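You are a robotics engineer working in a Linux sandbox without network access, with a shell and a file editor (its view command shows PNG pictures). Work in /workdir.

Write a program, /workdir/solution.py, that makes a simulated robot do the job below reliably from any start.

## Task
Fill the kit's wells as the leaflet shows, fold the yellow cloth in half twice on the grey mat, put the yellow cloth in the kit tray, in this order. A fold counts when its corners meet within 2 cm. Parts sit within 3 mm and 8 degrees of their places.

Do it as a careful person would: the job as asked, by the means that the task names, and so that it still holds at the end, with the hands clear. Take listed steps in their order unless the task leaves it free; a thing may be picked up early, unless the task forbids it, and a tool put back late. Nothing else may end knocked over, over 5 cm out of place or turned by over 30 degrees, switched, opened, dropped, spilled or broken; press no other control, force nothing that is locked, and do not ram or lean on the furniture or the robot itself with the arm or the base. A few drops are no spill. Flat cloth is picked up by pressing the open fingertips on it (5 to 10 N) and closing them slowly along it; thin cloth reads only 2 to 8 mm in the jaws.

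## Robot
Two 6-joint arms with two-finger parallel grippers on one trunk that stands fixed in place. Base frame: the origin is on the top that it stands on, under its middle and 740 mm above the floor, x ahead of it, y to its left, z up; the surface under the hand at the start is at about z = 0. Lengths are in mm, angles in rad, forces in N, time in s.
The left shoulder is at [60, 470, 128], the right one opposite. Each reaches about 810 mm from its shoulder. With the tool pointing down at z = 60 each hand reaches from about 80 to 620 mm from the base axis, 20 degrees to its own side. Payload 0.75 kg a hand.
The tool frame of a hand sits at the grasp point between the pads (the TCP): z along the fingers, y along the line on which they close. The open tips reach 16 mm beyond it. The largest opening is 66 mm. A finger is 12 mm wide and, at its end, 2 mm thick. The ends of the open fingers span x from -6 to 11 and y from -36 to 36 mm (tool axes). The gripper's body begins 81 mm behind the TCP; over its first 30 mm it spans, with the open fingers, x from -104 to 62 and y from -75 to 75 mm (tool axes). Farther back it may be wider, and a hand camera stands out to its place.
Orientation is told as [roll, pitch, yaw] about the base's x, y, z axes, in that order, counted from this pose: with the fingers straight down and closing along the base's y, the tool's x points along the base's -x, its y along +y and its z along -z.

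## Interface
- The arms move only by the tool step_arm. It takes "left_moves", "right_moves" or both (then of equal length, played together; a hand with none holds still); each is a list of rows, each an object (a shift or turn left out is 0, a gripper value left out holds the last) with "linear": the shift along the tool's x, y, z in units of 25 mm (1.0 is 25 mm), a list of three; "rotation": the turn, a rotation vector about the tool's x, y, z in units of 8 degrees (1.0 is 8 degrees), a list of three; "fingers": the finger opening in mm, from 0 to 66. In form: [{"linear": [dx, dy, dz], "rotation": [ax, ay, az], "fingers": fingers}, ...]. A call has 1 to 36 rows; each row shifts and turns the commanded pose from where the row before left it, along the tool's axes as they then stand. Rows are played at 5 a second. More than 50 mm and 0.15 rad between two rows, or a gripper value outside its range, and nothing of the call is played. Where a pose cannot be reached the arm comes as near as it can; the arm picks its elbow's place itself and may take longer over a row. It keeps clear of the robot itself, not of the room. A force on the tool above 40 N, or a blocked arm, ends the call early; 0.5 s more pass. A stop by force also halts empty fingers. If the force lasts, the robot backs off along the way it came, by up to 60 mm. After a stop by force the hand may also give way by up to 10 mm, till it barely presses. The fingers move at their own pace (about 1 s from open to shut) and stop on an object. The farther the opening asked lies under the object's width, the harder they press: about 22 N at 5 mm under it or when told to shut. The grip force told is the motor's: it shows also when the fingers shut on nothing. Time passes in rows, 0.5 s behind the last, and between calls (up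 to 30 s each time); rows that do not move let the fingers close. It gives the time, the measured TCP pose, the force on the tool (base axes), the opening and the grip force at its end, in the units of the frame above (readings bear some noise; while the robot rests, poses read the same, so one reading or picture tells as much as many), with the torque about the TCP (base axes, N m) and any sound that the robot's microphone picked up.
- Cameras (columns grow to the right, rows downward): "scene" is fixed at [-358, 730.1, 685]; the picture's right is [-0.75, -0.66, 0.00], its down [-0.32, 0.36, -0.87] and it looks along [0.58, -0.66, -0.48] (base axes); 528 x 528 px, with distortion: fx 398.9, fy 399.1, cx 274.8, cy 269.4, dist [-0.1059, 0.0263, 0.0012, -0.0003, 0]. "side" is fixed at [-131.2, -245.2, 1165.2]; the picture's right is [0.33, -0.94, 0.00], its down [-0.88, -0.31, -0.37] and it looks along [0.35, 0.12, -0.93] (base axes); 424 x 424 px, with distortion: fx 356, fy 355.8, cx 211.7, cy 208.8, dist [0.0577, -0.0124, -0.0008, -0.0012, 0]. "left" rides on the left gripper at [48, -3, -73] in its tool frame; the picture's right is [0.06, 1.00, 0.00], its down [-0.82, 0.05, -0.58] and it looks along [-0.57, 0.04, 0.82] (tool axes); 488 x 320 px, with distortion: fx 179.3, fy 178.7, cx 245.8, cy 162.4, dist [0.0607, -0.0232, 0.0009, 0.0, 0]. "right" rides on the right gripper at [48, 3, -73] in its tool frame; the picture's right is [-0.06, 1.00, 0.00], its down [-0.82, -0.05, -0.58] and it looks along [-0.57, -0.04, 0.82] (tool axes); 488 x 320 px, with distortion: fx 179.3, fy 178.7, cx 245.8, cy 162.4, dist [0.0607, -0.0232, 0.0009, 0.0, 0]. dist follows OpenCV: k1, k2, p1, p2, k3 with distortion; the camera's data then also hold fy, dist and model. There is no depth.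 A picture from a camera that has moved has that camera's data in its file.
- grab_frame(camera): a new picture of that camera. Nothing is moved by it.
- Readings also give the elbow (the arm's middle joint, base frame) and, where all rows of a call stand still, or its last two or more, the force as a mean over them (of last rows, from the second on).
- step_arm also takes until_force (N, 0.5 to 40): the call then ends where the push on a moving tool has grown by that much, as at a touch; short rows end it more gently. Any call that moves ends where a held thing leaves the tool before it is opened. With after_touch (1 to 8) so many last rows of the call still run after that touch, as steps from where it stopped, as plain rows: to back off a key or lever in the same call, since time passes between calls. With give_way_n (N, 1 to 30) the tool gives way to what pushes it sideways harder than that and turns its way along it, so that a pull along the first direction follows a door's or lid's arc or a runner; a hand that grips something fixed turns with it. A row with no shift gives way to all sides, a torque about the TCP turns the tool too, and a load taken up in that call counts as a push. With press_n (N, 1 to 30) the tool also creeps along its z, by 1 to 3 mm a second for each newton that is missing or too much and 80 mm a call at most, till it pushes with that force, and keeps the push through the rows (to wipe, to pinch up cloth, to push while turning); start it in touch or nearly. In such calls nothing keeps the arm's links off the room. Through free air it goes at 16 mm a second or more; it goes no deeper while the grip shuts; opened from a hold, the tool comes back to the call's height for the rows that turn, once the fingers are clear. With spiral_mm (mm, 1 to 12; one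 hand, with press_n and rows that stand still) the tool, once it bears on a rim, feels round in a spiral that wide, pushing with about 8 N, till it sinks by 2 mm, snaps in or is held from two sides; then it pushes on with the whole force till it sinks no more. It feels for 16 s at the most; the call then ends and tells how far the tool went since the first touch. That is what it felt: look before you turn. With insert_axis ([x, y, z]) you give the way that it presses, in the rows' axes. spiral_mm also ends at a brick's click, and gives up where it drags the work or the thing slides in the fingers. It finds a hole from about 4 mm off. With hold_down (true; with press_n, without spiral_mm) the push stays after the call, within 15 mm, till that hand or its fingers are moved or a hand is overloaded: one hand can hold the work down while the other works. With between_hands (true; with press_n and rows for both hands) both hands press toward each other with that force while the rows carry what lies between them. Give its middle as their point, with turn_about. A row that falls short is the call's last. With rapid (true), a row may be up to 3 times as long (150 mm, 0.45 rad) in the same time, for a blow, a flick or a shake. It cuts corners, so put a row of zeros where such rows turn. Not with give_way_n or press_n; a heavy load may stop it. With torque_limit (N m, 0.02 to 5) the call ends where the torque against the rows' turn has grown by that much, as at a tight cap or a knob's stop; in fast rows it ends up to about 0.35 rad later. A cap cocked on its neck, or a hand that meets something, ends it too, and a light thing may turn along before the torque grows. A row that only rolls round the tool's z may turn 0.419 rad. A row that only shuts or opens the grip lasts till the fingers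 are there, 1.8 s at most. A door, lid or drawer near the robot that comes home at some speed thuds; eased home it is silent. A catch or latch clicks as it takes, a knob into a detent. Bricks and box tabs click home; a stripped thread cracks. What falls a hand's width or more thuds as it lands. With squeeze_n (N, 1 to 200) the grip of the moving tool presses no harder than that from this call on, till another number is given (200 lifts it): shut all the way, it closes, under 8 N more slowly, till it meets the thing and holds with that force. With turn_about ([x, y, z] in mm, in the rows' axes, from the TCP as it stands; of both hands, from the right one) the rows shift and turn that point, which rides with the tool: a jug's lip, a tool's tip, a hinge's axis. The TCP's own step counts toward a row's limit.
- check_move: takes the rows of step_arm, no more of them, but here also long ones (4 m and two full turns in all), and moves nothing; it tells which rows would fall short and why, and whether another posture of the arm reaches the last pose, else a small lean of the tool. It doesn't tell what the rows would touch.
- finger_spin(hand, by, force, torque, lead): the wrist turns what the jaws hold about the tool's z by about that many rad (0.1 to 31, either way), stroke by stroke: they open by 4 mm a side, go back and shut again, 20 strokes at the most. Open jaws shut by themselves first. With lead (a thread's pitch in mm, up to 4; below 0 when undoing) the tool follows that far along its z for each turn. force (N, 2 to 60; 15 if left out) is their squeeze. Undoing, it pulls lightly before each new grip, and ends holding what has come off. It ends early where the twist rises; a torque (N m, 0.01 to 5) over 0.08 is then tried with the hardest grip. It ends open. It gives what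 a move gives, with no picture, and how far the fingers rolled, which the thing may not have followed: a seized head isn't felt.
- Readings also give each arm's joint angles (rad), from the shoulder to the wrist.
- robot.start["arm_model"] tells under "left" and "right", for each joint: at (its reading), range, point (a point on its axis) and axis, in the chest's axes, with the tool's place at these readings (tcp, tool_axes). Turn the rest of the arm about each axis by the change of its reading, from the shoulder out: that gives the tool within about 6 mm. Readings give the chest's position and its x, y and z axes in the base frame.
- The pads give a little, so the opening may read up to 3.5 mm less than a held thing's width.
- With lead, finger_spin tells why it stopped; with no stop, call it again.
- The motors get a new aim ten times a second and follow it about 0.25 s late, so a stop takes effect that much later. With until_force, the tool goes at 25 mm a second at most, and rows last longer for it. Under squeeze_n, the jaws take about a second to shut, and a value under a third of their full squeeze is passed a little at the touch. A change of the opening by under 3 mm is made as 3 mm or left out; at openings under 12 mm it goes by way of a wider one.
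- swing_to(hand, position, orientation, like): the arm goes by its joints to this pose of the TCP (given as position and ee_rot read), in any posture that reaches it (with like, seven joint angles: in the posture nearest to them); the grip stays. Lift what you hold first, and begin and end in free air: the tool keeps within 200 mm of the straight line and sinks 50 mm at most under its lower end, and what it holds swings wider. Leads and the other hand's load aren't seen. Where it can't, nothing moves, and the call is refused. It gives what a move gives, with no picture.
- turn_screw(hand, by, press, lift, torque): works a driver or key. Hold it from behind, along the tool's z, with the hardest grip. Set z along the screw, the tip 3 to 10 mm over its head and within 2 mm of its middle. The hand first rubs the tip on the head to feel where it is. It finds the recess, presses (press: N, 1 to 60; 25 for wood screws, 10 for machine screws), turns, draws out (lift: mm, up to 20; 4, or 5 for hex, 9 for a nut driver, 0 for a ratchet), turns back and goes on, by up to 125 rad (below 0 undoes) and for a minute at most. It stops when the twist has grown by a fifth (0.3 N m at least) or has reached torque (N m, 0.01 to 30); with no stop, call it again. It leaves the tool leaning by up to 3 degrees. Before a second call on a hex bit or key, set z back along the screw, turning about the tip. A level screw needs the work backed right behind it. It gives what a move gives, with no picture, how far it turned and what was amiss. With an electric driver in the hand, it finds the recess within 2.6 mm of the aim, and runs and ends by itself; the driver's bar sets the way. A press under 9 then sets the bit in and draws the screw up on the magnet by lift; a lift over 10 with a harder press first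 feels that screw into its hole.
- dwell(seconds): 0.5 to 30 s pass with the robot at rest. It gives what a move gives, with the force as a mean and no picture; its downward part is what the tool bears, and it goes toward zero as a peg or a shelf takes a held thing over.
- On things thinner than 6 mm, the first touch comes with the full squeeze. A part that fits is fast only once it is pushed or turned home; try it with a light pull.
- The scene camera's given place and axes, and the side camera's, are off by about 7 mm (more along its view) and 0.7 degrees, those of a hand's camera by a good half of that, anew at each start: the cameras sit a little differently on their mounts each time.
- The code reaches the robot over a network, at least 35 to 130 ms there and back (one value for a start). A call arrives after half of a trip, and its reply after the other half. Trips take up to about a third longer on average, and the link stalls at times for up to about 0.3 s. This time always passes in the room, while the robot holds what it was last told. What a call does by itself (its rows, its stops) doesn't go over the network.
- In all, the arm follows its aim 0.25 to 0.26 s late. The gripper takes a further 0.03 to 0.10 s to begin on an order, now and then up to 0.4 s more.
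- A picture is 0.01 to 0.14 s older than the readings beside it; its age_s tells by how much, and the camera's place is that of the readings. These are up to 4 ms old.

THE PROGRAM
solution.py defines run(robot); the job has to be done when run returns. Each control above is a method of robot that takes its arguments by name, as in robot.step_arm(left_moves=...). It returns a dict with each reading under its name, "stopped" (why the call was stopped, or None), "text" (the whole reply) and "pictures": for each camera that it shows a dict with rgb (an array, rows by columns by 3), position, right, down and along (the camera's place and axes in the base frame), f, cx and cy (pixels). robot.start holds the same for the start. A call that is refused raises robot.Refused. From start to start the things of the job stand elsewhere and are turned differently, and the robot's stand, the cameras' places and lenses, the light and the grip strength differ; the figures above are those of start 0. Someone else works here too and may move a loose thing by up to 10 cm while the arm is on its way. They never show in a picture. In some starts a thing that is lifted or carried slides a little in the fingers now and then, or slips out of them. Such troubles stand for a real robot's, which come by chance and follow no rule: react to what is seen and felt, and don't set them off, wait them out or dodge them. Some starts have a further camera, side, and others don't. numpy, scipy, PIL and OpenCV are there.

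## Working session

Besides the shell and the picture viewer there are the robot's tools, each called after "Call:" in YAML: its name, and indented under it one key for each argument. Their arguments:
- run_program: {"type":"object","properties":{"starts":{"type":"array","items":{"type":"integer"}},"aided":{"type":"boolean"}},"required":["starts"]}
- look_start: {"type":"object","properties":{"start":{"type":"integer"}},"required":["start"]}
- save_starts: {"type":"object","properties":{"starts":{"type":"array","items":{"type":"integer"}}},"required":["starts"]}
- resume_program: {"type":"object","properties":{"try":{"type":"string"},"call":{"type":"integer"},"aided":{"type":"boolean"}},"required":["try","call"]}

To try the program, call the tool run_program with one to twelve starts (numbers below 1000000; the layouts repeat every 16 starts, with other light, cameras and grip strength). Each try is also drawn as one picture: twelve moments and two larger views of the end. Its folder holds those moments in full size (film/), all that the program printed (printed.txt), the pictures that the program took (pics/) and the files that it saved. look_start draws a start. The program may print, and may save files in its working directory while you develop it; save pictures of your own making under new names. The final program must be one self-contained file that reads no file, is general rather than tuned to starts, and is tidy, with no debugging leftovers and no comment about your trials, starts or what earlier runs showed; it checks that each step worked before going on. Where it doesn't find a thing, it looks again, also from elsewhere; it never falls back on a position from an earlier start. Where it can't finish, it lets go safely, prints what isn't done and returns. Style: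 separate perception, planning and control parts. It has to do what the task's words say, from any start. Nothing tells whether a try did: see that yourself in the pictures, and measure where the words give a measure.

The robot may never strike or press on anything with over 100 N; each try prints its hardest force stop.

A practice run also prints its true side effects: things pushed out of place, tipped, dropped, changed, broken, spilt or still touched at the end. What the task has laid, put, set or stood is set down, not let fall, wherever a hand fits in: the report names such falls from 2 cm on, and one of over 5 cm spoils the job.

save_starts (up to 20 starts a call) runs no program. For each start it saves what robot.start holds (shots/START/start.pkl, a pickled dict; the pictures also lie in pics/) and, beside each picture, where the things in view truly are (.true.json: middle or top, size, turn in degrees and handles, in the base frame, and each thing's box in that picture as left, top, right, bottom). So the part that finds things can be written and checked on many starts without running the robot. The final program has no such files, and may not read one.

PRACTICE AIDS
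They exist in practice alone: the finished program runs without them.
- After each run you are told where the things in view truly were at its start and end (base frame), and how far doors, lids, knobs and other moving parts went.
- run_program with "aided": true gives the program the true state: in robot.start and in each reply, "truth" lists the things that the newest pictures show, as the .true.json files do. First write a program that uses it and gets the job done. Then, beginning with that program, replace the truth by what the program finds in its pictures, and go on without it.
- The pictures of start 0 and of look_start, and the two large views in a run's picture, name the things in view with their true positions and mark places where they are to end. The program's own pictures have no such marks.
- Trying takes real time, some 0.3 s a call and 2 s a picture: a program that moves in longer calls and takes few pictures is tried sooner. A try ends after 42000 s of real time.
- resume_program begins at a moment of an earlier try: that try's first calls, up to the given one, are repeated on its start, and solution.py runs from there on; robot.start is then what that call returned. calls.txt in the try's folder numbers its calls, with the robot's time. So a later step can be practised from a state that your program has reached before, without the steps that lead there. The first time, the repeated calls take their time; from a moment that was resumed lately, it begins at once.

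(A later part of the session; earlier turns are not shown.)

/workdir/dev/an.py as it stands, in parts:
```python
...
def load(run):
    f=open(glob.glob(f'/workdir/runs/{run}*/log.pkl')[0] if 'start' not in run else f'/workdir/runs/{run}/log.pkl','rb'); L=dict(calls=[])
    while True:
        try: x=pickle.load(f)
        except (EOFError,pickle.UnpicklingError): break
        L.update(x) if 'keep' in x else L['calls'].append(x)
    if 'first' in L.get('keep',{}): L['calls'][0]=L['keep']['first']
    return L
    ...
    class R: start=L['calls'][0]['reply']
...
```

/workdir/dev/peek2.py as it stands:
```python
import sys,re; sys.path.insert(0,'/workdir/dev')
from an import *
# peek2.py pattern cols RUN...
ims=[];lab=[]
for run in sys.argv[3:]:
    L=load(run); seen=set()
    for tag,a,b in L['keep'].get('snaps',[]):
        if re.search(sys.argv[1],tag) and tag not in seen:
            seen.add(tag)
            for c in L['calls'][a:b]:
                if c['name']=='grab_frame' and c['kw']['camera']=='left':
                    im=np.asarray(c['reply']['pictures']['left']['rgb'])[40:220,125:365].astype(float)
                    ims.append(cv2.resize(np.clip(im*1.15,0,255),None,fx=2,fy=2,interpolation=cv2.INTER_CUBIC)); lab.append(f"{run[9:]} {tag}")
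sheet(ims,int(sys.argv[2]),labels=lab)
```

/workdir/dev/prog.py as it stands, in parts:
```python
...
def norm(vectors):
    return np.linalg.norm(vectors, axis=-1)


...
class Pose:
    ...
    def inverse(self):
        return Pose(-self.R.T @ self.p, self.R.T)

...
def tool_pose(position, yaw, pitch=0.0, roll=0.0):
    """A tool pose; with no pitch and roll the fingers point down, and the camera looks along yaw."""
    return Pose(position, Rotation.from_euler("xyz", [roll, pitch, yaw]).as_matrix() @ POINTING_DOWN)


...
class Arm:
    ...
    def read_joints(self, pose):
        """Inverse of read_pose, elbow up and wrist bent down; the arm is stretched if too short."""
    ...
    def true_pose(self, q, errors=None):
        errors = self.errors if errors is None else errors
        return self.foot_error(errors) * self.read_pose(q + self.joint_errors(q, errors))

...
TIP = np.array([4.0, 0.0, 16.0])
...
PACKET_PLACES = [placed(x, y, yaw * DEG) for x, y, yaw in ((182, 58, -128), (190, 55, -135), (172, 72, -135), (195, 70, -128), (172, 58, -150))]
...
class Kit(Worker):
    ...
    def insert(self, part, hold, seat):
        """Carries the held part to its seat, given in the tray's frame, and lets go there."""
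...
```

View /tmp/s.png

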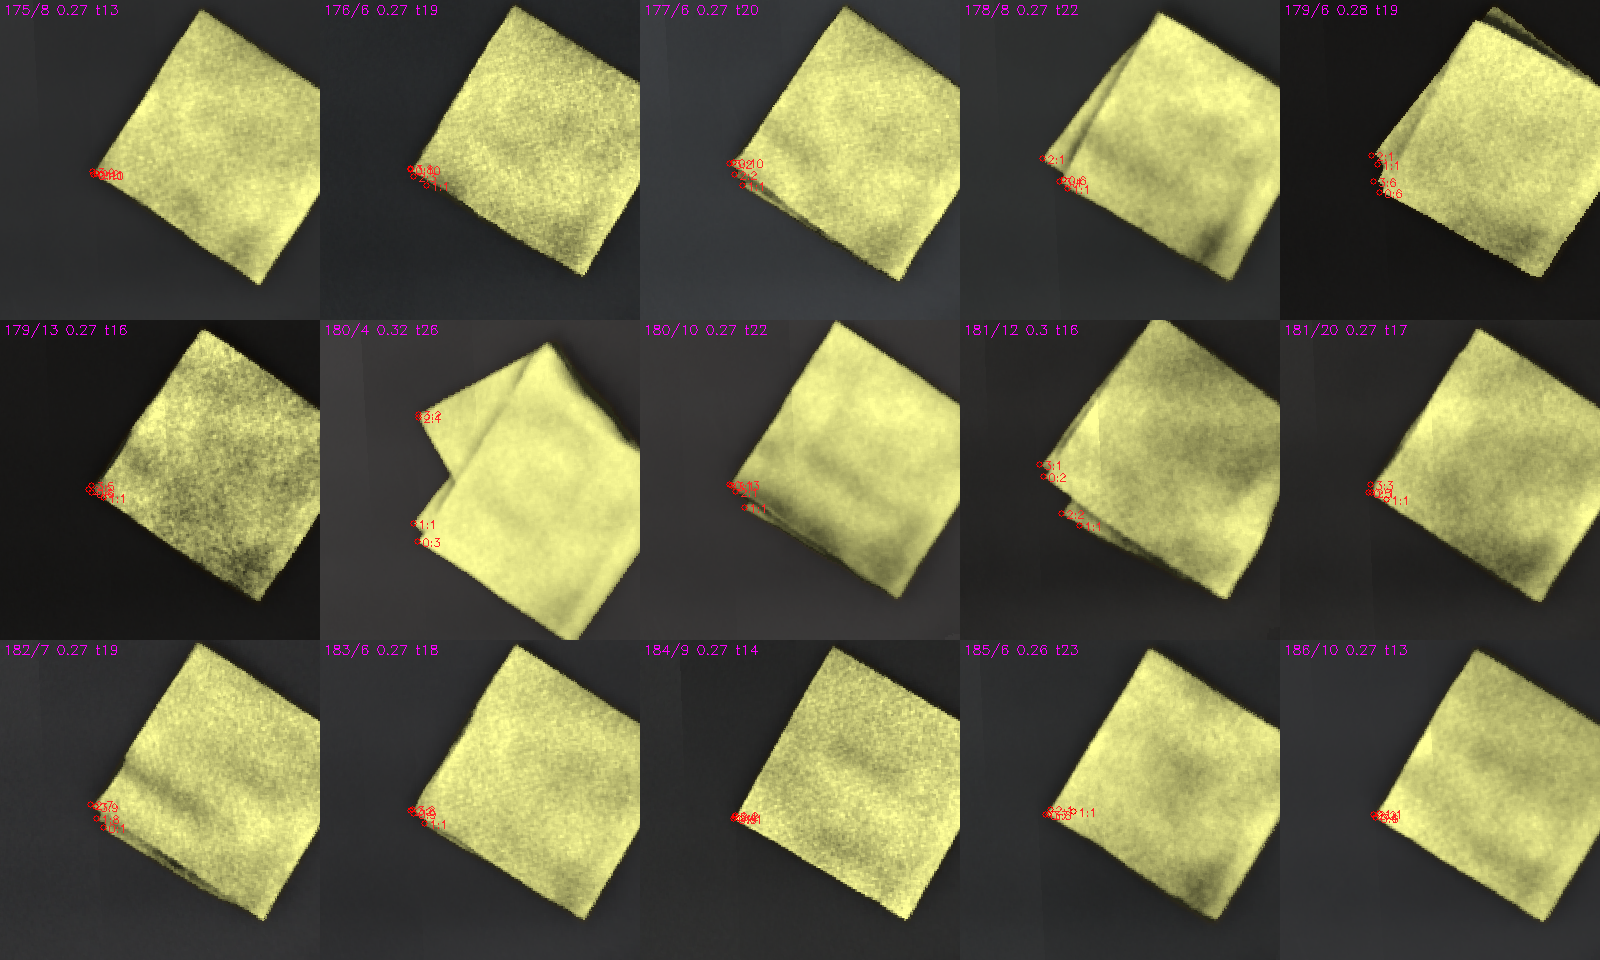

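```bash
cd /workdir; python3 dev/f2tab.py 039 040 041 | cut -c1-150; python3 dev/peek2.py "second fold pinch" 4 042_start175 042_start184 042_start186 042_start178 042_start176 042_start177 042_start183 042_start185 042_start179 042_start180 042_start181 042_start182
```

```text
040 151  16 asymT/B 0 -7 rot -3 lenT/B 230 229 z [13 22] g 5.2 [4.8, 5.2] lean 22 0 | halves [ 1 -4] Tt [ 5 -6] Tb [14 -9] top 24 [148, 150, 152, 156]
040 151  16 asymT/B 3 -4 rot -6 lenT/B 225 228 z [ 8 23] g 5.2 [4.4, 5.2] lean 22 0 | halves [-6  3] Tt [2 1] Tb [ 8 -2] top 20 [148, 150, 152, 158] 3
040 152  42 asymT/B 15 26 rot 22 lenT/B 217 232 z [ 8 28] g 1.9 [7.4, 1.9] lean 22 22 | halves [ 34 -21] Tt [ 1 -1] Tb [24 -8] top 25 [143, 145, 169, 
040 154   8 asymT/B 0 -3 rot -4 lenT/B 226 231 z [ 8 20] g 4.8 [5.2, 4.6] lean 22 0 | halves [-1  2] Tt [ 7 -4] Tb [6 0] top 19 [149, 149, 152, 153] 0
040 155  15 asymT/B -6 -4 rot -7 lenT/B 232 234 z [14 16] g 4.1 [4.8, 3.0] lean 22 0 | halves [-4  3] Tt [ 5 -2] Tb [10  0] top 16 [147, 150, 152, 154
040 155  16 asymT/B -4 -1 rot -2 lenT/B 230 233 z [10 18] g 5.2 [4.8, 5.2] lean 28 0 | halves [-5  2] Tt [14 -8] Tb [10 -1] top 21 [149, 149, 150, 160
040 156  21 asymT/B -1 -3 rot -5 lenT/B 229 235 z [ 7 17] g 3.1 [4.3, 3.1] lean 22 0 | halves [-12  10] Tt [2 2] Tb [7 1] top 21 [145, 151, 152, 159] 
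040 156  20 asymT/B -10 -1 rot -5 lenT/B 224 231 z [13 24] g 3.1 [4.9, 3.1] lean 22 0 | halves [-6  4] Tt [ 5 -4] Tb [14  2] top 18 [146, 151, 151, 15
040 157  16 asymT/B 2 -4 rot -1 lenT/B 224 232 z [13 17] g 4.5 [3.9, 4.5] lean 22 0 | halves [-3 -2] Tt [6 3] Tb [12 -2] top 18 [151, 151, 152, 154] 1
040 158  20 asymT/B -9 -5 rot -11 lenT/B 227 231 z [ 8 18] g 3.6 [4.6, 3.6] lean 28 0 | halves [0 3] Tt [ 3 -2] Tb [17 -5] top 17 [147, 150, 154, 156]
040 158  22 asymT/B -10 -4 rot -1 lenT/B 208 196 z [10 16] g 6.6 [4.3, 3.6] lean 28 0 | halves [-2  4] Tt [-15   6] Tb [ 2 -1] top 23 [148, 153, 154, 
040 159  11 asymT/B -4 -5 rot 0 lenT/B 226 229 z [11 20] g 4.6 [5.1, 4.4] lean 22 0 | halves [-2  0] Tt [ 3 -2] Tb [5 2] top 13 [147, 148, 151, 152] 1
040 159  17 asymT/B -12 -7 rot -4 lenT/B 224 229 z [ 8 22] g 3.0 [4.4, 3.0] lean 22 0 | halves [-3  2] Tt [5 0] Tb [13 -1] top 18 [147, 150, 151, 155]
040 160  14 asymT/B -2 -10 rot 1 lenT/B 230 232 z [ 7 17] g 3.4 [4.8, 2.9] lean 22 0 | halves [-7 -3] Tt [6 0] Tb [ 6 -5] top 16 [148, 149, 152, 155] 
040 160  13 asymT/B -3 1 rot 6 lenT/B 221 219 z [14 23] g 2.9 [4.8, 2.9] lean 22 0 | halves [ 1 -8] Tt [-3  4] Tb [11 -2] top 17 [146, 151, 152, 154] 
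040 161  16 asymT/B 4 3 rot 4 lenT/B 220 229 z [11 22] g 4.4 [4.8, 4.0] lean 22 0 | halves [-7 -5] Tt [3 0] Tb [ 9 -1] top 27 [146, 151, 152, 152] 2.6
040 162  14 asymT/B -5 -5 rot 0 lenT/B 227 233 z [10 16] g 3.6 [4.9, 3.2] lean 14 8 | halves [-1 -3] Tt [ 5 -3] Tb [12  1] top 17 [147, 151, 153, 153]
040 162  17 asymT/B -7 -4 rot -2 lenT/B 227 234 z [14 19] g 3.7 [4.8, 3.6] lean 14 22 | halves [-3  1] Tt [8 1] Tb [14 -3] top 21 [146, 149, 152, 152]
041 163  24 asymT/B 8 2 rot 1 lenT/B 218 224 z [13 21] g 6.2 [4.7, 3.1] lean 22 0 | halves [-2 -6] Tt [10 -8] Tb [6 9] top 29 [146, 147, 151, 154] 3.0
041 164  17 asymT/B 3 -1 rot -2 lenT/B 225 225 z [15 18] g 5.0 [4.3, 4.6] lean 22 0 | halves [ 0 -1] Tt [ 12 -10] Tb [7 2] top 26 [147, 151, 154, 158]
041 165  16 asymT/B -1 0 rot 2 lenT/B 231 234 z [15 23] g 3.1 [4.2, 3.1] lean 22 0 | halves [-5 -3] Tt [1 1] Tb [11 -3] top 20 [148, 149, 152, 152] 1.
041 166  25 asymT/B -10 -4 rot -4 lenT/B 230 226 z [15 20] g 3.6 [4.0, 2.3] lean 22 0 | halves [1 2] Tt [-6  3] Tb [17 -5] top 32 [147, 147, 158, 159]
041 166  10 asymT/B -2 6 rot -3 lenT/B 230 220 z [11 22] g 4.8 [4.6, 4.8] lean 22 0 | halves [ 7 -1] Tt [-9 -2] Tb [ 7 -3] top 23 [146, 149, 152, 155]
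041 167  19 asymT/B -17 -2 rot -1 lenT/B 225 232 z [13 15] g 5.3 [4.6, 5.1] lean 22 0 | halves [ 0 -4] Tt [0 4] Tb [15 -4] top 19 [147, 150, 151, 152]
041 167  12 asymT/B -11 -8 rot -2 lenT/B 233 234 z [16 16] g 6.4 [5.9, 6.2] lean 22 0 | halves [-1 -1] Tt [ 3 -3] Tb [9 0] top 19 [148, 149, 151, 155]
041 168  10 asymT/B 4 -1 rot 4 lenT/B 232 235 z [13 20] g 5.4 [5.7, 5.4] lean 28 22 | halves [ 1 -2] Tt [3 2] Tb [ 5 -2] top 13 [149, 149, 151, 153] 2
041 168  14 asymT/B -2 0 rot 0 lenT/B 232 234 z [15 15] g 7.0 [6.2, 4.9] lean 22 22 | halves [-2  2] Tt [0 0] Tb [11  3] top 18 [148, 150, 151, 151] 2
041 169  32 asymT/B 0 -19 rot 21 lenT/B 228 215 z [12 25] g 5.5 [5.1, 5.5] lean 14 22 | halves [-23 -19] Tt [ 2 -1] Tb [ -3 -23] top 22 [147, 151, 151
041 170  16 asymT/B 5 -1 rot -7 lenT/B 225 231 z [12 15] g 3.4 [4.2, 3.1] lean 22 0 | halves [-4  1] Tt [4 1] Tb [11 -2] top 20 [145, 152, 153, 153] 2
041 170  18 asymT/B -1 -1 rot -7 lenT/B 225 231 z [13 17] g 2.9 [3.6, 2.9] lean 22 0 | halves [-3  3] Tt [ 4 -1] Tb [15 -1] top 22 [146, 149, 150, 153
041 171  38 asymT/B 24 23 rot 17 lenT/B 214 221 z [14 16] g 4.8 [4.2, 4.5] lean 28 0 | halves [ 29 -20] Tt [ 1 -2] Tb [11 -6] top 26 [144, 145, 165, 1
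041 173  16 asymT/B 3 -2 rot 2 lenT/B 229 234 z [14 20] g 4.2 [4.6, 4.0] lean 22 0 | halves [ 0 -4] Tt [5 2] Tb [16 -4] top 17 [148, 149, 151, 152] 2.
041 174  16 asymT/B 0 -6 rot 1 lenT/B 224 232 z [14 23] g 2.9 [4.2, 2.9] lean 22 8 | halves [-5 -2] Tt [ 4 -4] Tb [10  1] top 20 [147, 149, 152, 153] 
041 174  15 asymT/B -4 -5 rot -3 lenT/B 228 233 z [12 17] g 3.1 [6.0, 3.1] lean 22 8 | halves [0 1] Tt [2 1] Tb [10 -2] top 17 [146, 151, 151, 152] 1.
```

View /tmp/s.png

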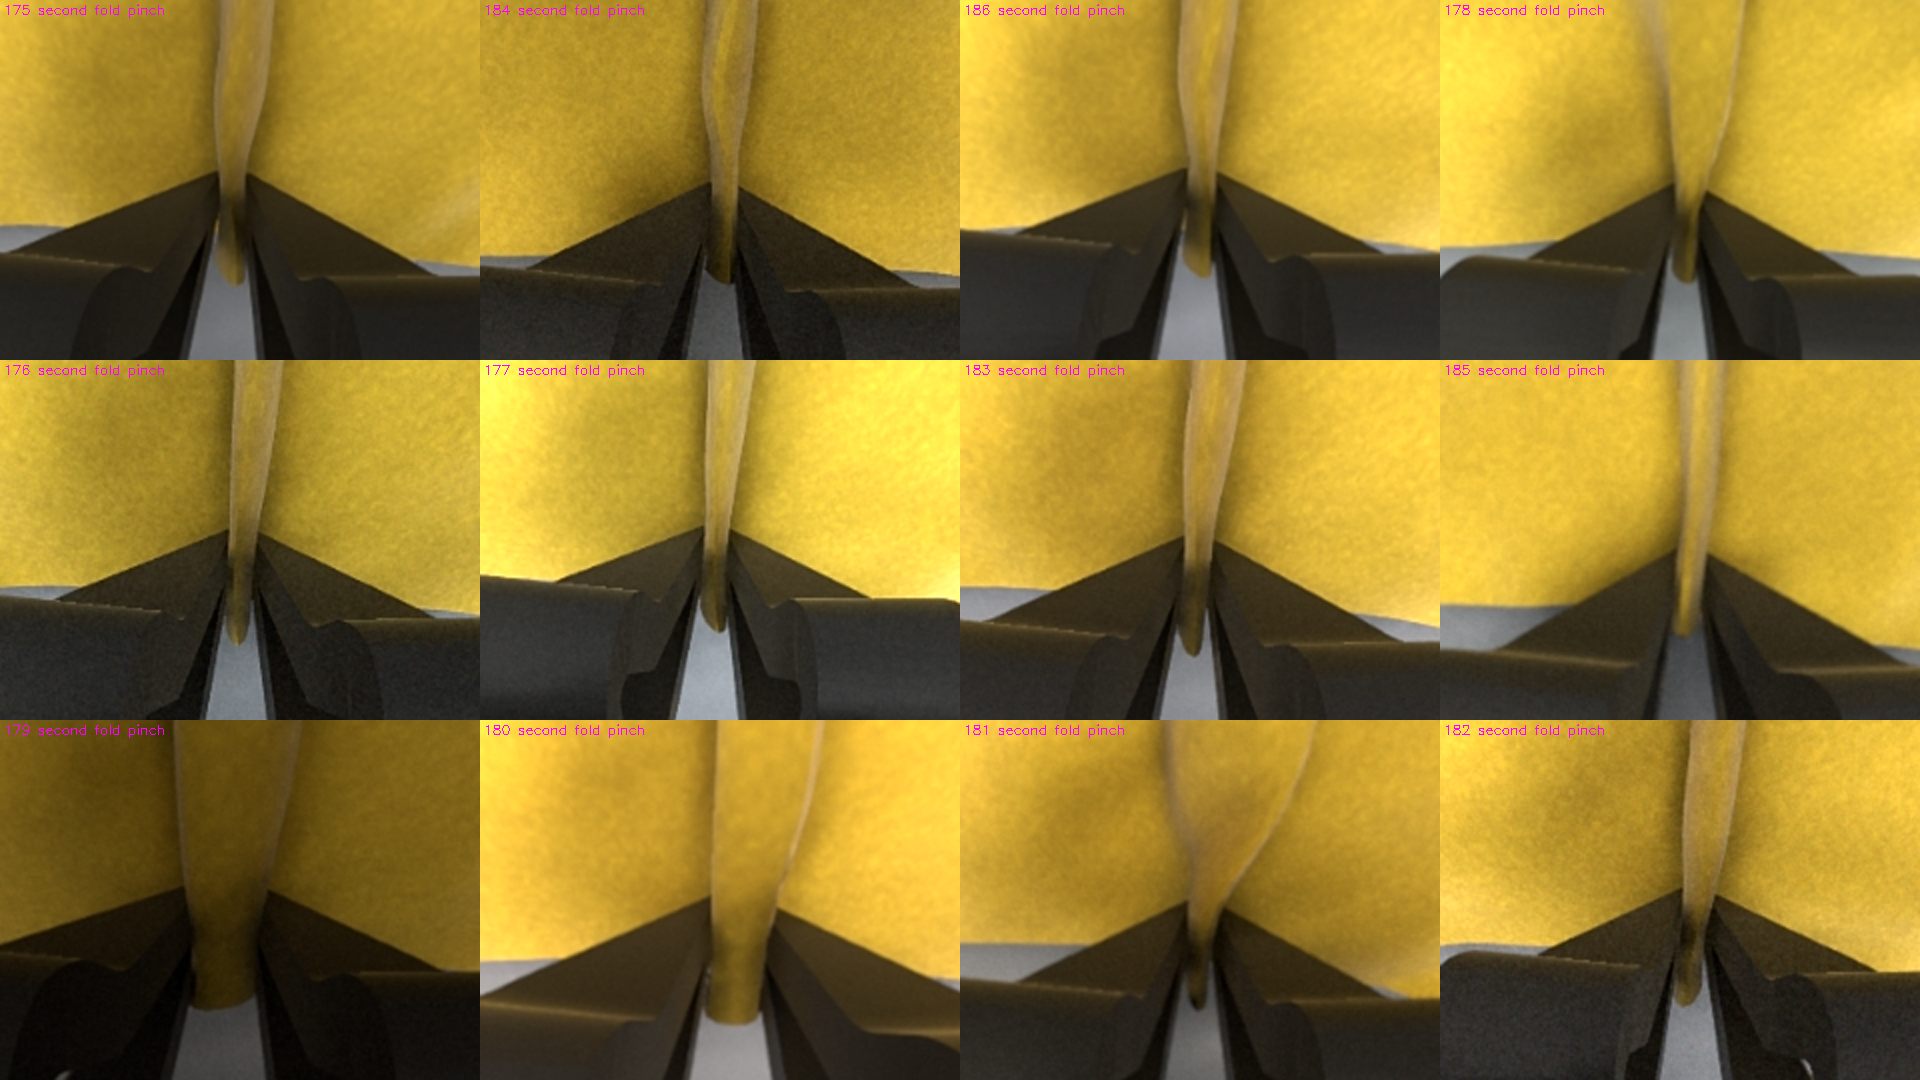

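```bash
cd /workdir; cat > dev/f2met.py <<'E'
import re,glob,sys,ast,numpy as np
rows=[]
for f in sorted(sum((glob.glob(f'/workdir/runs/{r}_start*/log.txt') for r in sys.argv[1:]),[])):
    for l in open(f):
        m=re.search(r'RESULT second fold pairs (\[.*?\]) C (\[\[.*?\]\]) ([\d.]+) \| seen \d+ (\[.*\]) ([\d.]+) ([\d.]+)',l)
        if m:
            pairs,C,top,s,sk,st=[ast.literal_eval(x) for x in m.groups()]; C=np.array(C,float)
            ok=min(s)>134 and max(s)<164 and sk<4.5 and st<8.7
            D3=np.linalg.norm(C[:,None]-C,axis=2); D2=np.linalg.norm((C[:,None]-C)[...,:2],axis=2); adj=([0,1,2,3],[1,2,3,0])
            rows.append((f.split('/')[-2][9:],ok,D3.max(),D2.max(),D3[adj].max(),D2[adj].max(),np.linalg.norm(C-C.mean(0),axis=1).max(),max(s),sk,st,top))
A=np.array([r[2:7] for r in rows if r[1]]); print(len(rows),'accepted',len(A),'over 20 (3D all, 2D all, 3D adjacent, 2D adjacent, mean):',(A>20).sum(0),'median',np.median(A,0).round(1))
for r in sorted(rows,key=lambda r:r[2]): print(r[0],'ok ' if r[1] else 'NOT',*[f'{x:5.1f}' for x in r[2:]])
E
python3 dev/f2met.py 040 041 042; grep -h -E "PARAM|second fold|RESULT" runs/039_start14[0-3]/log.txt | cut -c1-200 | head -30
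```

```text
49 accepted 40 over 20 (3D all, 2D all, 3D adjacent, 2D adjacent, mean): [8 5 5 4 0] median [16.1 15.4 14.4 13.5  9.9]
186 ok    6.4   4.0   6.4   4.0   3.6 153.0   2.8   3.1  13.0
184 ok    7.1   5.0   7.1   5.0   3.9 153.0   1.4   1.6  14.0
154 ok    8.3   8.1   8.3   8.1   5.0 153.0   0.6   3.4  19.0
168 ok    9.8   5.4   9.3   5.4   5.8 153.0   2.0   2.0  13.0
175 ok   10.3   6.3  10.3   5.0   5.8 152.0   1.9   1.6  13.0
159 ok   10.6   7.3  10.6   5.7   6.2 152.0   1.8   2.3  13.0
166 ok   10.8   9.2   9.2   9.2   5.6 155.0   2.1   4.4  23.0
167 ok   11.7  10.0  11.4   9.0   8.0 155.0   2.0   2.8  19.0
160 ok   13.2  13.2  12.0  11.7   8.7 154.0   2.5   4.1  17.0
168 ok   13.6  13.0  13.6  13.0   9.5 151.0   2.4   3.1  18.0
162 ok   13.7  13.6  12.0  12.0   9.0 153.0   1.6   2.6  17.0
179 ok   13.7  13.2  13.2  13.2   9.4 155.0   3.5   3.7  16.0
160 ok   14.1  13.2  10.1   7.8   7.8 155.0   1.9   2.5  16.0
155 ok   14.6  14.3  10.3  10.0   8.5 154.0   2.4   2.9  16.0
174 ok   15.0  10.4  15.0  10.2   8.4 152.0   1.5   3.4  17.0
170 ok   15.4  15.3  12.7  11.7   9.7 153.0   2.9   3.9  20.0
151 ok   15.7  14.9  15.1  13.4  10.0 158.0   3.4   7.0  20.0
157 ok   15.8  15.0  12.5  12.2   9.9 154.0   1.6   3.5  18.0
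183 ok   15.9  15.1  15.2  15.1  11.1 153.0   2.4   4.0  18.0
174 ok   16.1  15.3  14.4  13.0   9.8 153.0   1.7   2.1  20.0
181 ok   16.2  16.0  14.2  13.6  10.5 153.0   1.9   3.2  17.0
155 ok   16.2  16.1  16.2  16.1   9.1 160.0   2.4   6.5  21.0
165 ok   16.3  16.0  15.8  15.0  10.7 152.0   1.2   2.3  20.0
161 ok   16.5  16.5  14.2  13.6   9.7 152.0   2.6   3.2  27.0
173 ok   16.5  16.5  16.5  16.5  11.0 152.0   2.5   2.8  17.0
159 ok   16.6  16.3  13.4  13.0  10.5 155.0   3.0   3.0  18.0
151 ok   16.8  16.6  16.8  16.6   9.7 156.0   1.3   4.7  24.0
164 ok   17.3  16.3  15.7  15.6  11.8 158.0   3.8   8.6  26.0
162 ok   17.7  17.5  14.4  14.3  10.8 152.0   2.6   3.9  21.0
167 ok   18.5  15.5  18.5  15.5  12.5 152.0   2.2   3.4  19.0
170 ok   18.5  18.4  15.0  15.0  12.0 153.0   3.5   2.9  22.0
176 ok   19.3  17.1  19.3  17.0  12.4 152.0   1.2   2.9  19.0
158 ok   20.0  18.8  17.7  17.7  13.5 156.0   3.6   5.1  17.0
156 ok   20.1  20.1  15.7  15.1  12.3 152.0   3.2   3.3  18.0
182 ok   20.2  19.3  18.5  16.6  12.2 158.0   2.7   7.3  19.0
177 ok   20.4  19.3  20.4  18.4  12.3 155.0   2.6   5.9  20.0
156 NOT  21.0  21.0  20.6  20.2  11.8 159.0   4.2   8.8  21.0
185 ok   22.0  21.2  22.0  21.2  14.8 151.0   3.3   3.0  23.0
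158 NOT  22.2  22.0  19.7  19.7  14.4 159.0   4.6  12.7  23.0
180 ok   23.5  20.2  23.5  20.2  13.4 155.0   2.0   7.0  22.0
163 ok   24.4  23.1  24.4  23.1  13.0 154.0   3.0   6.3  29.0
166 NOT  24.5  24.2  18.5  17.7  15.3 159.0   4.4  11.9  32.0
178 NOT  28.6  28.6  28.6  28.6  17.7 167.0   6.7   9.1  22.0
179 NOT  28.9  28.4  21.8  21.3  14.9 166.0   7.5  12.7  19.0
169 ok   31.8  29.8  30.6  29.8  19.7 151.0   2.1   3.8  22.0
171 NOT  37.4  37.2  35.3  35.2  21.3 168.0  10.9  17.7  26.0
152 NOT  41.5  41.3  40.0  40.0  26.5 177.0  12.9  22.8  25.0
181 NOT  55.0  55.0  45.6  45.6  28.9 177.0  11.2  17.2  16.0
180 NOT  94.8  94.8  94.8  94.8  49.8 182.0  18.9  38.3  26.0
[279 431s] RESULT first fold pairs [2, 6, 295, 296, 298, 300] C [[-115, -155, 2], [-116, -153, 1], [-130, 145, 1], [-135, 141, 1]] 13.0 | seen 49 [147, 149, 294, 302] 1.9 4.3 ok
[279 431s] MOVE second fold -84 {'left': (array([158.8, 143. ,   0.1]), array([   0.,    0., -100.]), array([   0.,    0., -100.])), 'right': (array([255.2,  78.6,   1.9]), array([-30.,  20., -93.]), 
[302 465s] second fold pinch [[112, -88, 3], [112, -90, 1], [-121, -83, 1], [-118, -85, 2]] [[0, -59, 12], [2, 58, 18]] [4.2, 3.1]
[305 469s] second fold hang [[-232, -68, 32], [-244, -63, 28], [-245, -63, 27], [-246, -66, 37]] [[-229, -50, 155], [-188, 53, 157]] [4.2, 3.1]
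[310 476s] second fold land [[-101, -95, 1], [-110, -91, 3], [-117, -90, 4], [-113, -89, 6]] [[1, -54, 10], [-2, 57, 11]] [4.2, 3.2]
[322 492s] RESULT second fold pairs [3, 5, 6, 11, 16, 17] C [[-86, -100, 1], [-95, -96, 4], [-102, -94, 4], [-99, -94, 6]] 18.0 | seen 25 [148, 152, 152, 155] 1.7 4.9 ok
[349 528s] RESULT stow pairs [4, 9, 13, 21, 26, 30] C [[-135, -64, 5], [-141, -58, 9], [-144, -55, 9], [-115, -64, 10]] 36.0 | seen 24 [142, 143, 147, 162] 5.2 4.8 ok
[242 357s] RESULT first fold pairs [1, 2, 295, 296, 297, 297] C [[-133, 134, 2], [-107, -160, 7], [-107, -160, 6], [-133, 136, 1]] 12.0 | seen 49 [146, 150, 297, 298] 0.7 4.1 ok
[242 357s] MOVE second fold -90 {'left': (array([159.6, 135.6,   0.1]), array([   0.,    0., -100.]), array([   0.,    0., -100.])), 'right': (array([258. ,  74.5,   1.9]), array([-30.,  19., -93.]), 
[264 395s] second fold pinch [[-99, -93, 2], [113, -90, 7], [116, -89, 6], [-117, -86, 1]] [[1, -55, 16], [1, 57, 19]] [4.4, 3.0]
[267 399s] second fold hang [[-257, -77, 51], [-237, -80, 32], [-243, -76, 27], [-249, -71, 26]] [[-229, -52, 156], [-188, 50, 156]] [4.3, 3.0]
[271 404s] second fold land [[-114, -89, 6], [-118, -87, 1], [-131, -82, 1], [-131, -82, 4]] [[0, -56, 10], [-1, 57, 10]] [4.4, 3.1]
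[283 420s] RESULT second fold pairs [3, 7, 13, 14, 19, 19] C [[-114, -89, 6], [-119, -86, 1], [-131, -82, 1], [-132, -81, 4]] 27.0 | seen 26 [147, 151, 151, 163] 3.8 8.6 ok
[310 455s] RESULT stow pairs [2, 5, 8, 35, 37, 41] C [[-110, -69, 5], [-142, -53, 5], [-142, -51, 6], [-144, -47, 9]] 24.0 | seen 26 [141, 146, 162, 165] 7.6 14.9 ok
[226 322s] RESULT first fold pairs [10, 10, 290, 297, 297, 304] C [[-126, -150, 8], [-126, -143, 1], [-125, 153, 4], [-132, 147, 3]] 12.0 | seen 49 [145, 150, 293, 304] 3.1 5.7 ok
[226 322s] MOVE second fold -91 {'left': (array([159.9, 150. ,   0.7]), array([ 10.,  -7., -99.]), array([   0.,    0., -100.])), 'right': (array([252.5,  81.2,   1.9]), array([-29.,  21., -93.]), arr
[248 354s] second fold pinch [[113, -90, 9], [111, -89, 1], [-116, -88, 5], [-105, -93, 3]] [[-1, -58, 13], [2, 56, 20]] [4.4, 3.1]
[251 358s] second fold hang [[-219, -81, 36], [-229, -77, 34], [-244, -72, 32], [-254, -80, 48]] [[-228, -52, 155], [-188, 54, 156]] [3.7, 3.1]
[256 365s] second fold land [[-68, -96, 1], [-105, -93, 3], [-108, -102, 6], [-97, -103, 6]] [[1, -55, 10], [1, 56, 10]] [3.7, 3.1]
[268 380s] RESULT second fold pairs [8, 15, 18, 29, 39, 41] C [[-63, -101, 1], [-102, -99, 3], [-104, -106, 6], [-90, -110, 6]] 26.0 | seen 25 [145, 150, 153, 159] 4.1 6.9 ok
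[293 411s] RESULT stow pairs [6, 6, 9, 30, 30, 31] C [[-139, -56, 5], [-139, -52, 9], [-139, -56, 14], [-113, -69, 9]] 36.0 | seen 25 [142, 144, 160, 161] 7.2 11.1 ok
[230 336s] RESULT first fold pairs [5, 18, 292, 293, 294, 295] C [[-137, 137, 4], [-105, -153, 20], [-108, -156, 2], [-132, 138, 3]] 20.0 | seen 48 [146, 148, 296, 296] 0.5 4.2 ok
[230 336s] MOVE second fold -84 {'left': (array([159.8, 139.3,   0.1]), array([   0.,    0., -100.]), array([   0.,    0., -100.])), 'right': (array([256.5,  77.4,   1.9]), array([-30.,  19., -93.]), 
[254 375s] second fold pinch [[-110, -89, 4], [111, -81, 21], [113, -86, 3], [-116, -86, 3]] [[1, -58, 14], [1, 58, 21]] [4.7, 3.0]
[257 379s] second fold hang [[-260, -63, 42], [-216, -73, 34], [-237, -68, 28], [-256, -57, 27]] [[-226, -49, 154], [-186, 55, 156]] [4.5, 3.0]
[262 387s] second fold land [[-107, -94, 12], [-102, -89, 1], [-113, -88, 3], [-116, -89, 10]] [[0, -53, 11], [-3, 56, 11]] [3.9, 3.0]
[274 402s] RESULT second fold pairs [7, 8, 12, 12, 15, 17] C [[-95, -99, 13], [-87, -97, 1], [-99, -95, 3], [-101, -95, 10]] 18.0 | seen 25 [146, 150, 151, 154] 2.9 3.5 ok
[298 434s] RESULT stow pairs [4, 5, 9, 9, 13, 13] C [[-136, -58, 18], [-134, -58, 5], [-136, -55, 9], [-139, -54, 17]] 18.0 | seen 24 [145, 146, 147, 148] 1.3 2.6 ok
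```

```bash
cd /workdir; cat > dev/f2seq.py <<'E'
import sys,re; sys.path.insert(0,'/workdir/dev')
from an import *
# f2seq.py RUN[/k]...: corners (Tb Bb Bt Tt) at each call of the k-th second fold, in the frame of its place
for x in sys.argv[1:]:
    run,k=(x.split('/')+['0'])[:2]; L=load(run); K=L['keep']; off=K['off']; arms=K['arms']
    a=[s for s in K['snaps'] if s[0]=='second fold pinch'][int(k)][1]; b=min(l[1] for l in K['looks'] if l[1]>a)
    def tip(c,n):
        r=c['reply']; ro,pi,ya=r[n+'_ee_rot']; return arms[n].true_pose(arms[n].read_joints(tool_pose(r[n+'_position'],ya,pi,ro)))
    cs=[(i,c) for i,c in enumerate(L['calls']) if a-6<=i<b and 'left_position' in c['reply'] and c['name']!='grab_frame']
    C=off(np.array(L['calls'][b]['truth']['yellow cloth']['own_corners'])); o=np.array([1,2,3,0]) 
    Cp=off(np.array(L['calls'][a]['truth']['yellow cloth']['own_corners'])); f=PACKET_PLACES[0].inverse(); P_=f(Cp)
    o=np.lexsort((-P_[:,2],P_[:,0]<P_[:,0].mean()))[[0,1,3,2]]
    print('==',x,o)
    for i,c in cs:
        t=c['truth']['yellow cloth']; Q=f(off(np.array(t['own_corners'])))[o]; r=c['reply']
        print(i,round(c['time']),np.round(Q).astype(int).tolist(),t['top_z'],[np.round(f(tip(c,n)(TIP))).astype(int).tolist() for n in ('left','right')],r['left_finger_gap'],r['right_finger_gap'],np.round(f.R@tip(c,'left').R[:,2]*100).astype(int))
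E
python3 dev/f2seq.py 042_start175 042_start184 042_start186 042_start176 042_start183 042_start185
```

```text
== 042_start175 [1 2 3 0]
286 435 [[89, -79, 13], [89, -83, 4], [-207, -93, 5], [-204, -95, 6]] 13.0 [[-62, -77, 40], [-61, 41, 4]] 43.7 44.0 [  -1   -1 -100]
287 442 [[86, -66, 13], [88, -70, 4], [-206, -79, 5], [-204, -80, 6]] 18.0 [[-62, -77, 40], [-60, 41, 4]] 43.7 4.8 [  -1   -1 -100]
288 445 [[65, -45, 13], [66, -49, 4], [-182, -60, 5], [-178, -61, 6]] 33.0 [[-62, -28, 49], [-62, 86, 16]] 61.6 4.8 [  -1   -1 -100]
289 446 [[65, -45, 13], [65, -48, 4], [-182, -60, 5], [-177, -60, 6]] 33.0 [[-63, -27, 9], [-62, 86, 16]] 61.6 4.8 [   0   -1 -100]
290 448 [[65, -45, 13], [65, -48, 4], [-182, -60, 5], [-177, -60, 6]] 33.0 [[-59, -27, 13], [-62, 86, 16]] 61.6 4.8 [  -1    0 -100]
291 460 [[53, -50, 13], [55, -53, 4], [-178, -59, 5], [-174, -60, 6]] 35.0 [[-57, -25, 16], [-61, 87, 18]] 6.2 4.8 [   0    1 -100]
294 465 [[-223, -70, 30], [-232, -73, 28], [-261, -60, 26], [-266, -65, 37]] 167.0 [[-226, -50, 154], [-187, 55, 152]] 4.8 4.5 [-57  21 -80]
295 469 [[-115, -83, 1], [-118, -85, 2], [-122, -86, 9], [-119, -86, 10]] 31.0 [[-2, -51, 11], [-1, 59, 8]] 4.5 4.8 [   1    1 -100]
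296 470 [[-115, -84, 1], [-117, -84, 2], [-121, -85, 9], [-118, -86, 10]] 30.0 [[-1, -52, 10], [-1, 59, 8]] 4.5 4.8 [   0    1 -100]
297 471 [[-115, -84, 1], [-117, -84, 2], [-121, -86, 9], [-118, -86, 10]] 30.0 [[-1, -52, 10], [-1, 59, 8]] 4.5 4.8 [   0    1 -100]
298 472 [[-115, -84, 1], [-118, -85, 2], [-122, -86, 9], [-119, -86, 10]] 30.0 [[0, -60, 6], [0, 58, 8]] 17.6 17.6 [   0   -1 -100]
299 473 [[-108, -83, 1], [-111, -84, 2], [-114, -85, 9], [-111, -86, 10]] 30.0 [[15, -60, 9], [14, 60, 7]] 17.6 17.6 [   0   -1 -100]
300 475 [[-108, -83, 1], [-111, -84, 2], [-114, -85, 9], [-112, -86, 10]] 13.0 [[16, -61, 77], [16, 58, 76]] 17.6 17.6 [  -1   -1 -100]
301 478 [[-108, -83, 1], [-111, -84, 2], [-114, -85, 9], [-112, -86, 10]] 13.0 [[16, -60, 78], [263, 297, 209]] 17.6 66.1 [  -1   -1 -100]
302 483 [[-108, -83, 1], [-111, -84, 2], [-114, -85, 9], [-112, -86, 10]] 13.0 [[-110, -87, 237], [264, 297, 209]] 65.8 66.1 [  -3   -3 -100]
== 042_start184 [1 2 3 0]
291 446 [[90, -76, 5], [89, -78, 4], [-206, -83, 1], [-206, -84, 3]] 18.0 [[-59, -81, 43], [-59, 37, 2]] 43.7 4.4 [ -2  35 -94]
292 449 [[65, -53, 5], [64, -55, 4], [-183, -64, 1], [-182, -64, 3]] 37.0 [[-59, -35, 52], [-63, 81, 23]] 61.6 4.2 [ -1  36 -93]
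293 450 [[65, -53, 5], [64, -55, 4], [-183, -64, 1], [-182, -64, 3]] 37.0 [[-61, -34, 13], [-64, 81, 24]] 61.6 4.2 [ -2  36 -93]
294 451 [[65, -53, 5], [64, -55, 4], [-183, -64, 1], [-182, -64, 3]] 37.0 [[-58, -35, 12], [-64, 81, 24]] 61.6 4.2 [ -1  35 -94]
295 452 [[65, -53, 5], [64, -55, 4], [-183, -64, 1], [-182, -64, 3]] 37.0 [[-59, -35, 12], [-64, 81, 24]] 61.6 4.2 [ -1  35 -94]
296 460 [[57, -54, 5], [56, -57, 4], [-177, -65, 1], [-176, -66, 3]] 38.0 [[-59, -32, 16], [-64, 81, 24]] 4.7 4.2 [ -1  36 -93]
299 464 [[-224, -66, 27], [-236, -68, 26], [-245, -65, 25], [-248, -66, 34]] 173.0 [[-226, -51, 155], [-186, 57, 159]] 4.4 4.2 [-47  47 -75]
300 469 [[-114, -87, 1], [-118, -86, 2], [-119, -87, 4], [-119, -88, 6]] 31.0 [[-1, -53, 11], [-1, 59, 10]] 4.4 4.2 [  0  37 -93]
301 470 [[-113, -86, 1], [-117, -87, 2], [-118, -87, 4], [-118, -89, 6]] 30.0 [[0, -54, 11], [-1, 59, 10]] 4.4 4.2 [  0  36 -93]
302 470 [[-113, -86, 1], [-117, -87, 2], [-118, -87, 4], [-118, -89, 6]] 30.0 [[0, -54, 11], [-1, 59, 10]] 4.4 4.2 [  0  36 -93]
303 472 [[-114, -87, 1], [-118, -86, 2], [-119, -87, 5], [-119, -88, 6]] 31.0 [[0, -53, 11], [0, 59, 10]] 17.4 17.2 [  0  36 -93]
304 473 [[-107, -91, 1], [-110, -92, 2], [-110, -92, 4], [-111, -94, 6]] 29.0 [[13, -58, 9], [14, 60, 12]] 17.4 17.2 [  0  34 -94]
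305 475 [[-107, -91, 1], [-111, -91, 2], [-111, -92, 4], [-111, -94, 6]] 14.0 [[13, -60, 77], [14, 59, 80]] 17.4 17.2 [  0  34 -94]
306 478 [[-107, -91, 1], [-111, -91, 2], [-111, -92, 4], [-111, -94, 6]] 14.0 [[14, -59, 78], [265, 301, 210]] 17.4 66.0 [  0  34 -94]
307 483 [[-107, -91, 1], [-111, -91, 2], [-111, -92, 4], [-111, -94, 6]] 14.0 [[-109, -86, 236], [267, 301, 210]] 66.0 66.0 [  -2   -3 -100]
== 042_start186 [1 2 3 0]
299 439 [[89, -90, 5], [89, -92, 3], [-207, -94, 1], [-207, -96, 2]] 11.0 [[-61, -78, 46], [-62, 37, 3]] 44.0 43.6 [   0    0 -100]
300 448 [[88, -77, 5], [89, -80, 4], [-206, -80, 1], [-206, -81, 2]] 17.0 [[-62, -79, 44], [-60, 36, 3]] 44.0 4.8 [   0    0 -100]
301 450 [[67, -54, 5], [68, -57, 4], [-181, -61, 1], [-180, -61, 3]] 34.0 [[-62, -33, 54], [-59, 83, 14]] 62.0 4.8 [   0    0 -100]
302 452 [[67, -54, 5], [68, -57, 4], [-180, -60, 1], [-180, -61, 3]] 34.0 [[-62, -33, 13], [-59, 83, 14]] 62.0 4.8 [   0    0 -100]
303 453 [[67, -54, 5], [68, -57, 4], [-180, -60, 1], [-180, -61, 3]] 34.0 [[-60, -34, 13], [-59, 83, 14]] 62.0 4.8 [   0    0 -100]
304 461 [[58, -57, 5], [59, -60, 3], [-175, -62, 1], [-173, -63, 3]] 34.0 [[-57, -32, 14], [-59, 84, 16]] 6.0 4.8 [   0    0 -100]
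307 465 [[-235, -65, 27], [-242, -70, 27], [-245, -65, 31], [-259, -61, 39]] 170.0 [[-228, -48, 155], [-189, 58, 155]] 4.6 4.4 [-57  20 -80]
308 469 [[-108, -93, 1], [-111, -98, 2], [-109, -99, 4], [-108, -101, 6]] 32.0 [[1, -54, 11], [-11, 55, 7]] 4.4 4.8 [   0    0 -100]
309 471 [[-110, -86, 1], [-113, -90, 2], [-111, -91, 4], [-111, -91, 6]] 30.0 [[2, -53, 10], [0, 56, 8]] 4.4 4.8 [   0    1 -100]
310 472 [[-111, -85, 1], [-113, -88, 2], [-112, -88, 4], [-112, -90, 6]] 30.0 [[1, -53, 10], [1, 59, 8]] 4.4 4.6 [   1    0 -100]
311 473 [[-112, -85, 1], [-115, -87, 2], [-113, -88, 4], [-114, -89, 6]] 30.0 [[-2, -58, 6], [1, 59, 8]] 17.4 17.6 [   0   -1 -100]
312 474 [[-111, -85, 1], [-113, -88, 2], [-111, -89, 4], [-111, -89, 6]] 29.0 [[13, -58, 9], [15, 59, 9]] 17.6 17.6 [   0   -1 -100]
313 476 [[-111, -85, 1], [-113, -88, 2], [-111, -89, 4], [-111, -89, 6]] 13.0 [[13, -58, 76], [20, 61, 82]] 17.6 17.6 [   0   -1 -100]
314 479 [[-111, -85, 1], [-113, -88, 2], [-111, -89, 4], [-111, -89, 6]] 13.0 [[14, -58, 77], [281, 306, 215]] 17.6 65.6 [   0   -1 -100]
315 484 [[-111, -85, 1], [-113, -88, 2], [-111, -89, 4], [-111, -89, 6]] 13.0 [[-116, -82, 236], [283, 306, 214]] 65.8 65.6 [  -3   -3 -100]
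== 042_start176 [1 2 3 0]
235 359 [[86, -84, 11], [91, -82, 5], [-205, -94, 3], [-208, -96, 5]] 11.0 [[-55, -74, 45], [-61, 42, 4]] 43.5 44.0 [   0    0 -100]
236 363 [[84, -71, 11], [90, -70, 5], [-204, -79, 3], [-206, -79, 5]] 18.0 [[-55, -74, 44], [-60, 42, 4]] 43.5 3.1 [   0    0 -100]
237 366 [[60, -49, 12], [65, -49, 5], [-181, -59, 3], [-181, -60, 5]] 35.0 [[-59, -27, 54], [-64, 87, 18]] 61.5 3.0 [   0   -1 -100]
238 367 [[60, -49, 12], [65, -49, 5], [-181, -59, 3], [-181, -60, 5]] 34.0 [[-59, -27, 15], [-64, 87, 18]] 61.5 3.0 [   0    0 -100]
239 368 [[60, -49, 12], [65, -49, 5], [-181, -59, 3], [-181, -60, 5]] 34.0 [[-60, -28, 12], [-64, 88, 18]] 61.5 3.0 [   0    0 -100]
240 374 [[49, -52, 11], [54, -52, 5], [-177, -59, 3], [-178, -59, 5]] 34.0 [[-61, -29, 11], [-63, 88, 19]] 4.5 3.0 [   0    0 -100]
243 378 [[-222, -74, 34], [-234, -71, 28], [-255, -55, 29], [-260, -61, 38]] 172.0 [[-225, -49, 154], [-189, 56, 156]] 4.5 3.1 [-57  21 -80]
244 382 [[-101, -87, 1], [-110, -88, 3], [-117, -86, 8], [-116, -88, 11]] 35.0 [[-1, -51, 13], [-2, 60, 9]] 4.3 3.2 [   1    1 -100]
245 383 [[-95, -89, 1], [-107, -90, 4], [-113, -87, 8], [-114, -89, 11]] 33.0 [[0, -52, 11], [0, 59, 9]] 4.3 3.2 [   0    1 -100]
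246 384 [[-95, -89, 1], [-107, -90, 4], [-113, -87, 8], [-114, -89, 11]] 32.0 [[1, -52, 10], [1, 59, 9]] 4.3 3.2 [   0    1 -100]
247 386 [[-97, -89, 1], [-109, -90, 3], [-116, -88, 7], [-115, -88, 9]] 37.0 [[0, -52, 11], [0, 59, 9]] 17.3 16.1 [   0    1 -100]
248 387 [[-93, -92, 1], [-105, -93, 3], [-110, -91, 7], [-109, -91, 10]] 33.0 [[15, -61, 7], [16, 58, 9]] 17.3 16.2 [  -1   -1 -100]
249 389 [[-93, -92, 1], [-105, -93, 3], [-110, -90, 8], [-110, -91, 10]] 19.0 [[16, -61, 74], [15, 56, 80]] 17.3 16.1 [  -1   -2 -100]
250 392 [[-93, -92, 1], [-105, -93, 3], [-110, -90, 8], [-110, -91, 10]] 19.0 [[16, -61, 75], [261, 297, 215]] 17.3 65.8 [  -1   -2 -100]
251 397 [[-93, -92, 1], [-105, -93, 3], [-110, -90, 8], [-110, -91, 10]] 19.0 [[-108, -84, 233], [262, 297, 214]] 65.8 65.8 [  -3   -4 -100]
== 042_start183 [1 2 3 0]
234 355 [[90, -87, 10], [96, -83, 3], [-202, -96, 2], [-205, -99, 4]] 12.0 [[-57, -77, 43], [-61, 38, 4]] 43.9 43.9 [  -1    0 -100]
235 356 [[90, -87, 10], [96, -83, 3], [-202, -96, 2], [-205, -98, 4]] 12.0 [[-57, -78, 43], [-60, 38, 4]] 43.9 43.9 [  -1    0 -100]
236 364 [[88, -72, 11], [94, -69, 3], [-201, -82, 3], [-203, -83, 5]] 18.0 [[-57, -78, 43], [-60, 39, 3]] 43.9 4.6 [  -1    0 -100]
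237 366 [[64, -52, 11], [70, -50, 3], [-177, -63, 3], [-178, -64, 5]] 37.0 [[-58, -32, 52], [-62, 83, 15]] 62.0 4.3 [  -1    0 -100]
238 368 [[64, -52, 11], [70, -50, 3], [-176, -62, 3], [-178, -63, 5]] 37.0 [[-58, -32, 13], [-62, 83, 15]] 62.0 4.3 [  -1    1 -100]
239 377 [[52, -57, 12], [58, -56, 3], [-175, -62, 3], [-177, -63, 5]] 37.0 [[-60, -33, 11], [-62, 84, 17]] 5.0 4.3 [  -1    0 -100]
242 381 [[-229, -72, 29], [-241, -65, 23], [-257, -55, 26], [-261, -60, 37]] 170.0 [[-227, -49, 152], [-189, 58, 154]] 4.6 4.3 [-57  20 -80]
243 386 [[-100, -91, 1], [-115, -89, 2], [-116, -89, 8], [-115, -91, 9]] 35.0 [[-1, -52, 10], [-3, 60, 7]] 4.6 4.3 [   1    1 -100]
244 386 [[-100, -91, 1], [-114, -88, 2], [-117, -88, 7], [-115, -88, 9]] 35.0 [[-1, -53, 10], [1, 59, 8]] 4.6 4.3 [   0    0 -100]
245 387 [[-100, -91, 1], [-114, -88, 2], [-116, -88, 7], [-115, -88, 9]] 35.0 [[0, -54, 9], [1, 59, 8]] 4.6 4.3 [   0    0 -100]
246 388 [[-100, -91, 1], [-115, -89, 2], [-117, -87, 7], [-117, -88, 9]] 37.0 [[2, -59, 7], [2, 59, 7]] 17.5 17.2 [   0    0 -100]
247 389 [[-100, -91, 1], [-115, -89, 2], [-114, -88, 8], [-112, -89, 9]] 32.0 [[15, -59, 8], [16, 60, 9]] 17.5 17.2 [   0   -1 -100]
248 391 [[-100, -91, 1], [-115, -89, 2], [-114, -88, 8], [-112, -89, 9]] 18.0 [[17, -60, 75], [16, 59, 79]] 17.5 17.2 [  -1   -1 -100]
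249 394 [[-100, -91, 1], [-115, -89, 2], [-114, -88, 8], [-112, -89, 9]] 18.0 [[17, -60, 76], [263, 300, 211]] 17.5 66.0 [  -1   -1 -100]
250 399 [[-100, -91, 1], [-115, -89, 2], [-114, -88, 8], [-112, -89, 9]] 18.0 [[-111, -83, 235], [265, 300, 210]] 66.0 66.0 [  -2   -4 -100]
== 042_start185 [1 2 3 0]
237 349 [[90, -84, 15], [95, -85, 2], [-201, -98, 2], [-203, -100, 4]] 15.0 [[-55, -78, 46], [-59, 38, 8]] 43.7 43.7 [ -2  36 -93]
238 350 [[90, -84, 15], [95, -85, 2], [-201, -98, 2], [-203, -99, 4]] 15.0 [[-55, -78, 46], [-56, 39, 3]] 43.7 43.7 [ -2  36 -93]
239 356 [[88, -74, 15], [94, -77, 3], [-200, -83, 2], [-202, -83, 4]] 18.0 [[-55, -78, 46], [-56, 37, 3]] 43.7 3.4 [ -2  36 -93]
240 358 [[57, -53, 15], [62, -57, 3], [-176, -64, 2], [-176, -64, 4]] 35.0 [[-56, -33, 53], [-61, 83, 21]] 61.7 3.1 [ -1  36 -93]
241 360 [[57, -53, 15], [62, -57, 3], [-176, -63, 2], [-176, -63, 4]] 36.0 [[-56, -33, 14], [-60, 83, 22]] 61.7 3.1 [ -2  36 -93]
242 368 [[53, -53, 15], [60, -57, 3], [-173, -63, 2], [-173, -63, 4]] 38.0 [[-57, -33, 12], [-61, 84, 24]] 5.3 3.1 [ -2  36 -93]
245 372 [[-216, -57, 32], [-233, -58, 24], [-254, -44, 25], [-255, -42, 31]] 177.0 [[-228, -49, 153], [-190, 57, 163]] 5.3 3.1 [-14  53 -84]
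246 376 [[-102, -69, 1], [-116, -79, 1], [-115, -83, 5], [-118, -83, 7]] 34.0 [[-1, -50, 12], [-2, 59, 14]] 4.0 3.4 [  1  48 -88]
247 378 [[-101, -68, 1], [-115, -78, 1], [-115, -82, 6], [-116, -84, 7]] 34.0 [[1, -52, 12], [-2, 59, 15]] 4.0 3.1 [  0  47 -88]
248 379 [[-101, -69, 1], [-115, -78, 1], [-114, -83, 6], [-116, -84, 7]] 33.0 [[1, -53, 11], [1, 59, 10]] 4.0 3.4 [  0  48 -88]
249 380 [[-102, -70, 1], [-116, -79, 1], [-115, -84, 6], [-117, -84, 7]] 37.0 [[1, -51, 12], [3, 59, 4]] 17.1 16.4 [  0  48 -88]
250 382 [[-92, -74, 1], [-106, -84, 1], [-105, -89, 6], [-107, -89, 7]] 34.0 [[13, -60, 8], [17, 59, 4]] 17.4 16.4 [  0  46 -89]
251 383 [[-91, -75, 1], [-106, -84, 1], [-105, -89, 6], [-106, -90, 7]] 23.0 [[16, -63, 74], [15, 58, 73]] 17.1 16.4 [ -1  45 -89]
252 386 [[-91, -75, 1], [-106, -84, 1], [-105, -89, 6], [-106, -90, 7]] 23.0 [[17, -63, 75], [258, 305, 213]] 17.1 66.0 [ -1  45 -89]
253 391 [[-91, -75, 1], [-106, -84, 1], [-105, -89, 6], [-106, -90, 7]] 23.0 [[-109, -86, 233], [259, 305, 212]] 66.0 66.0 [  -4   -4 -100]
```

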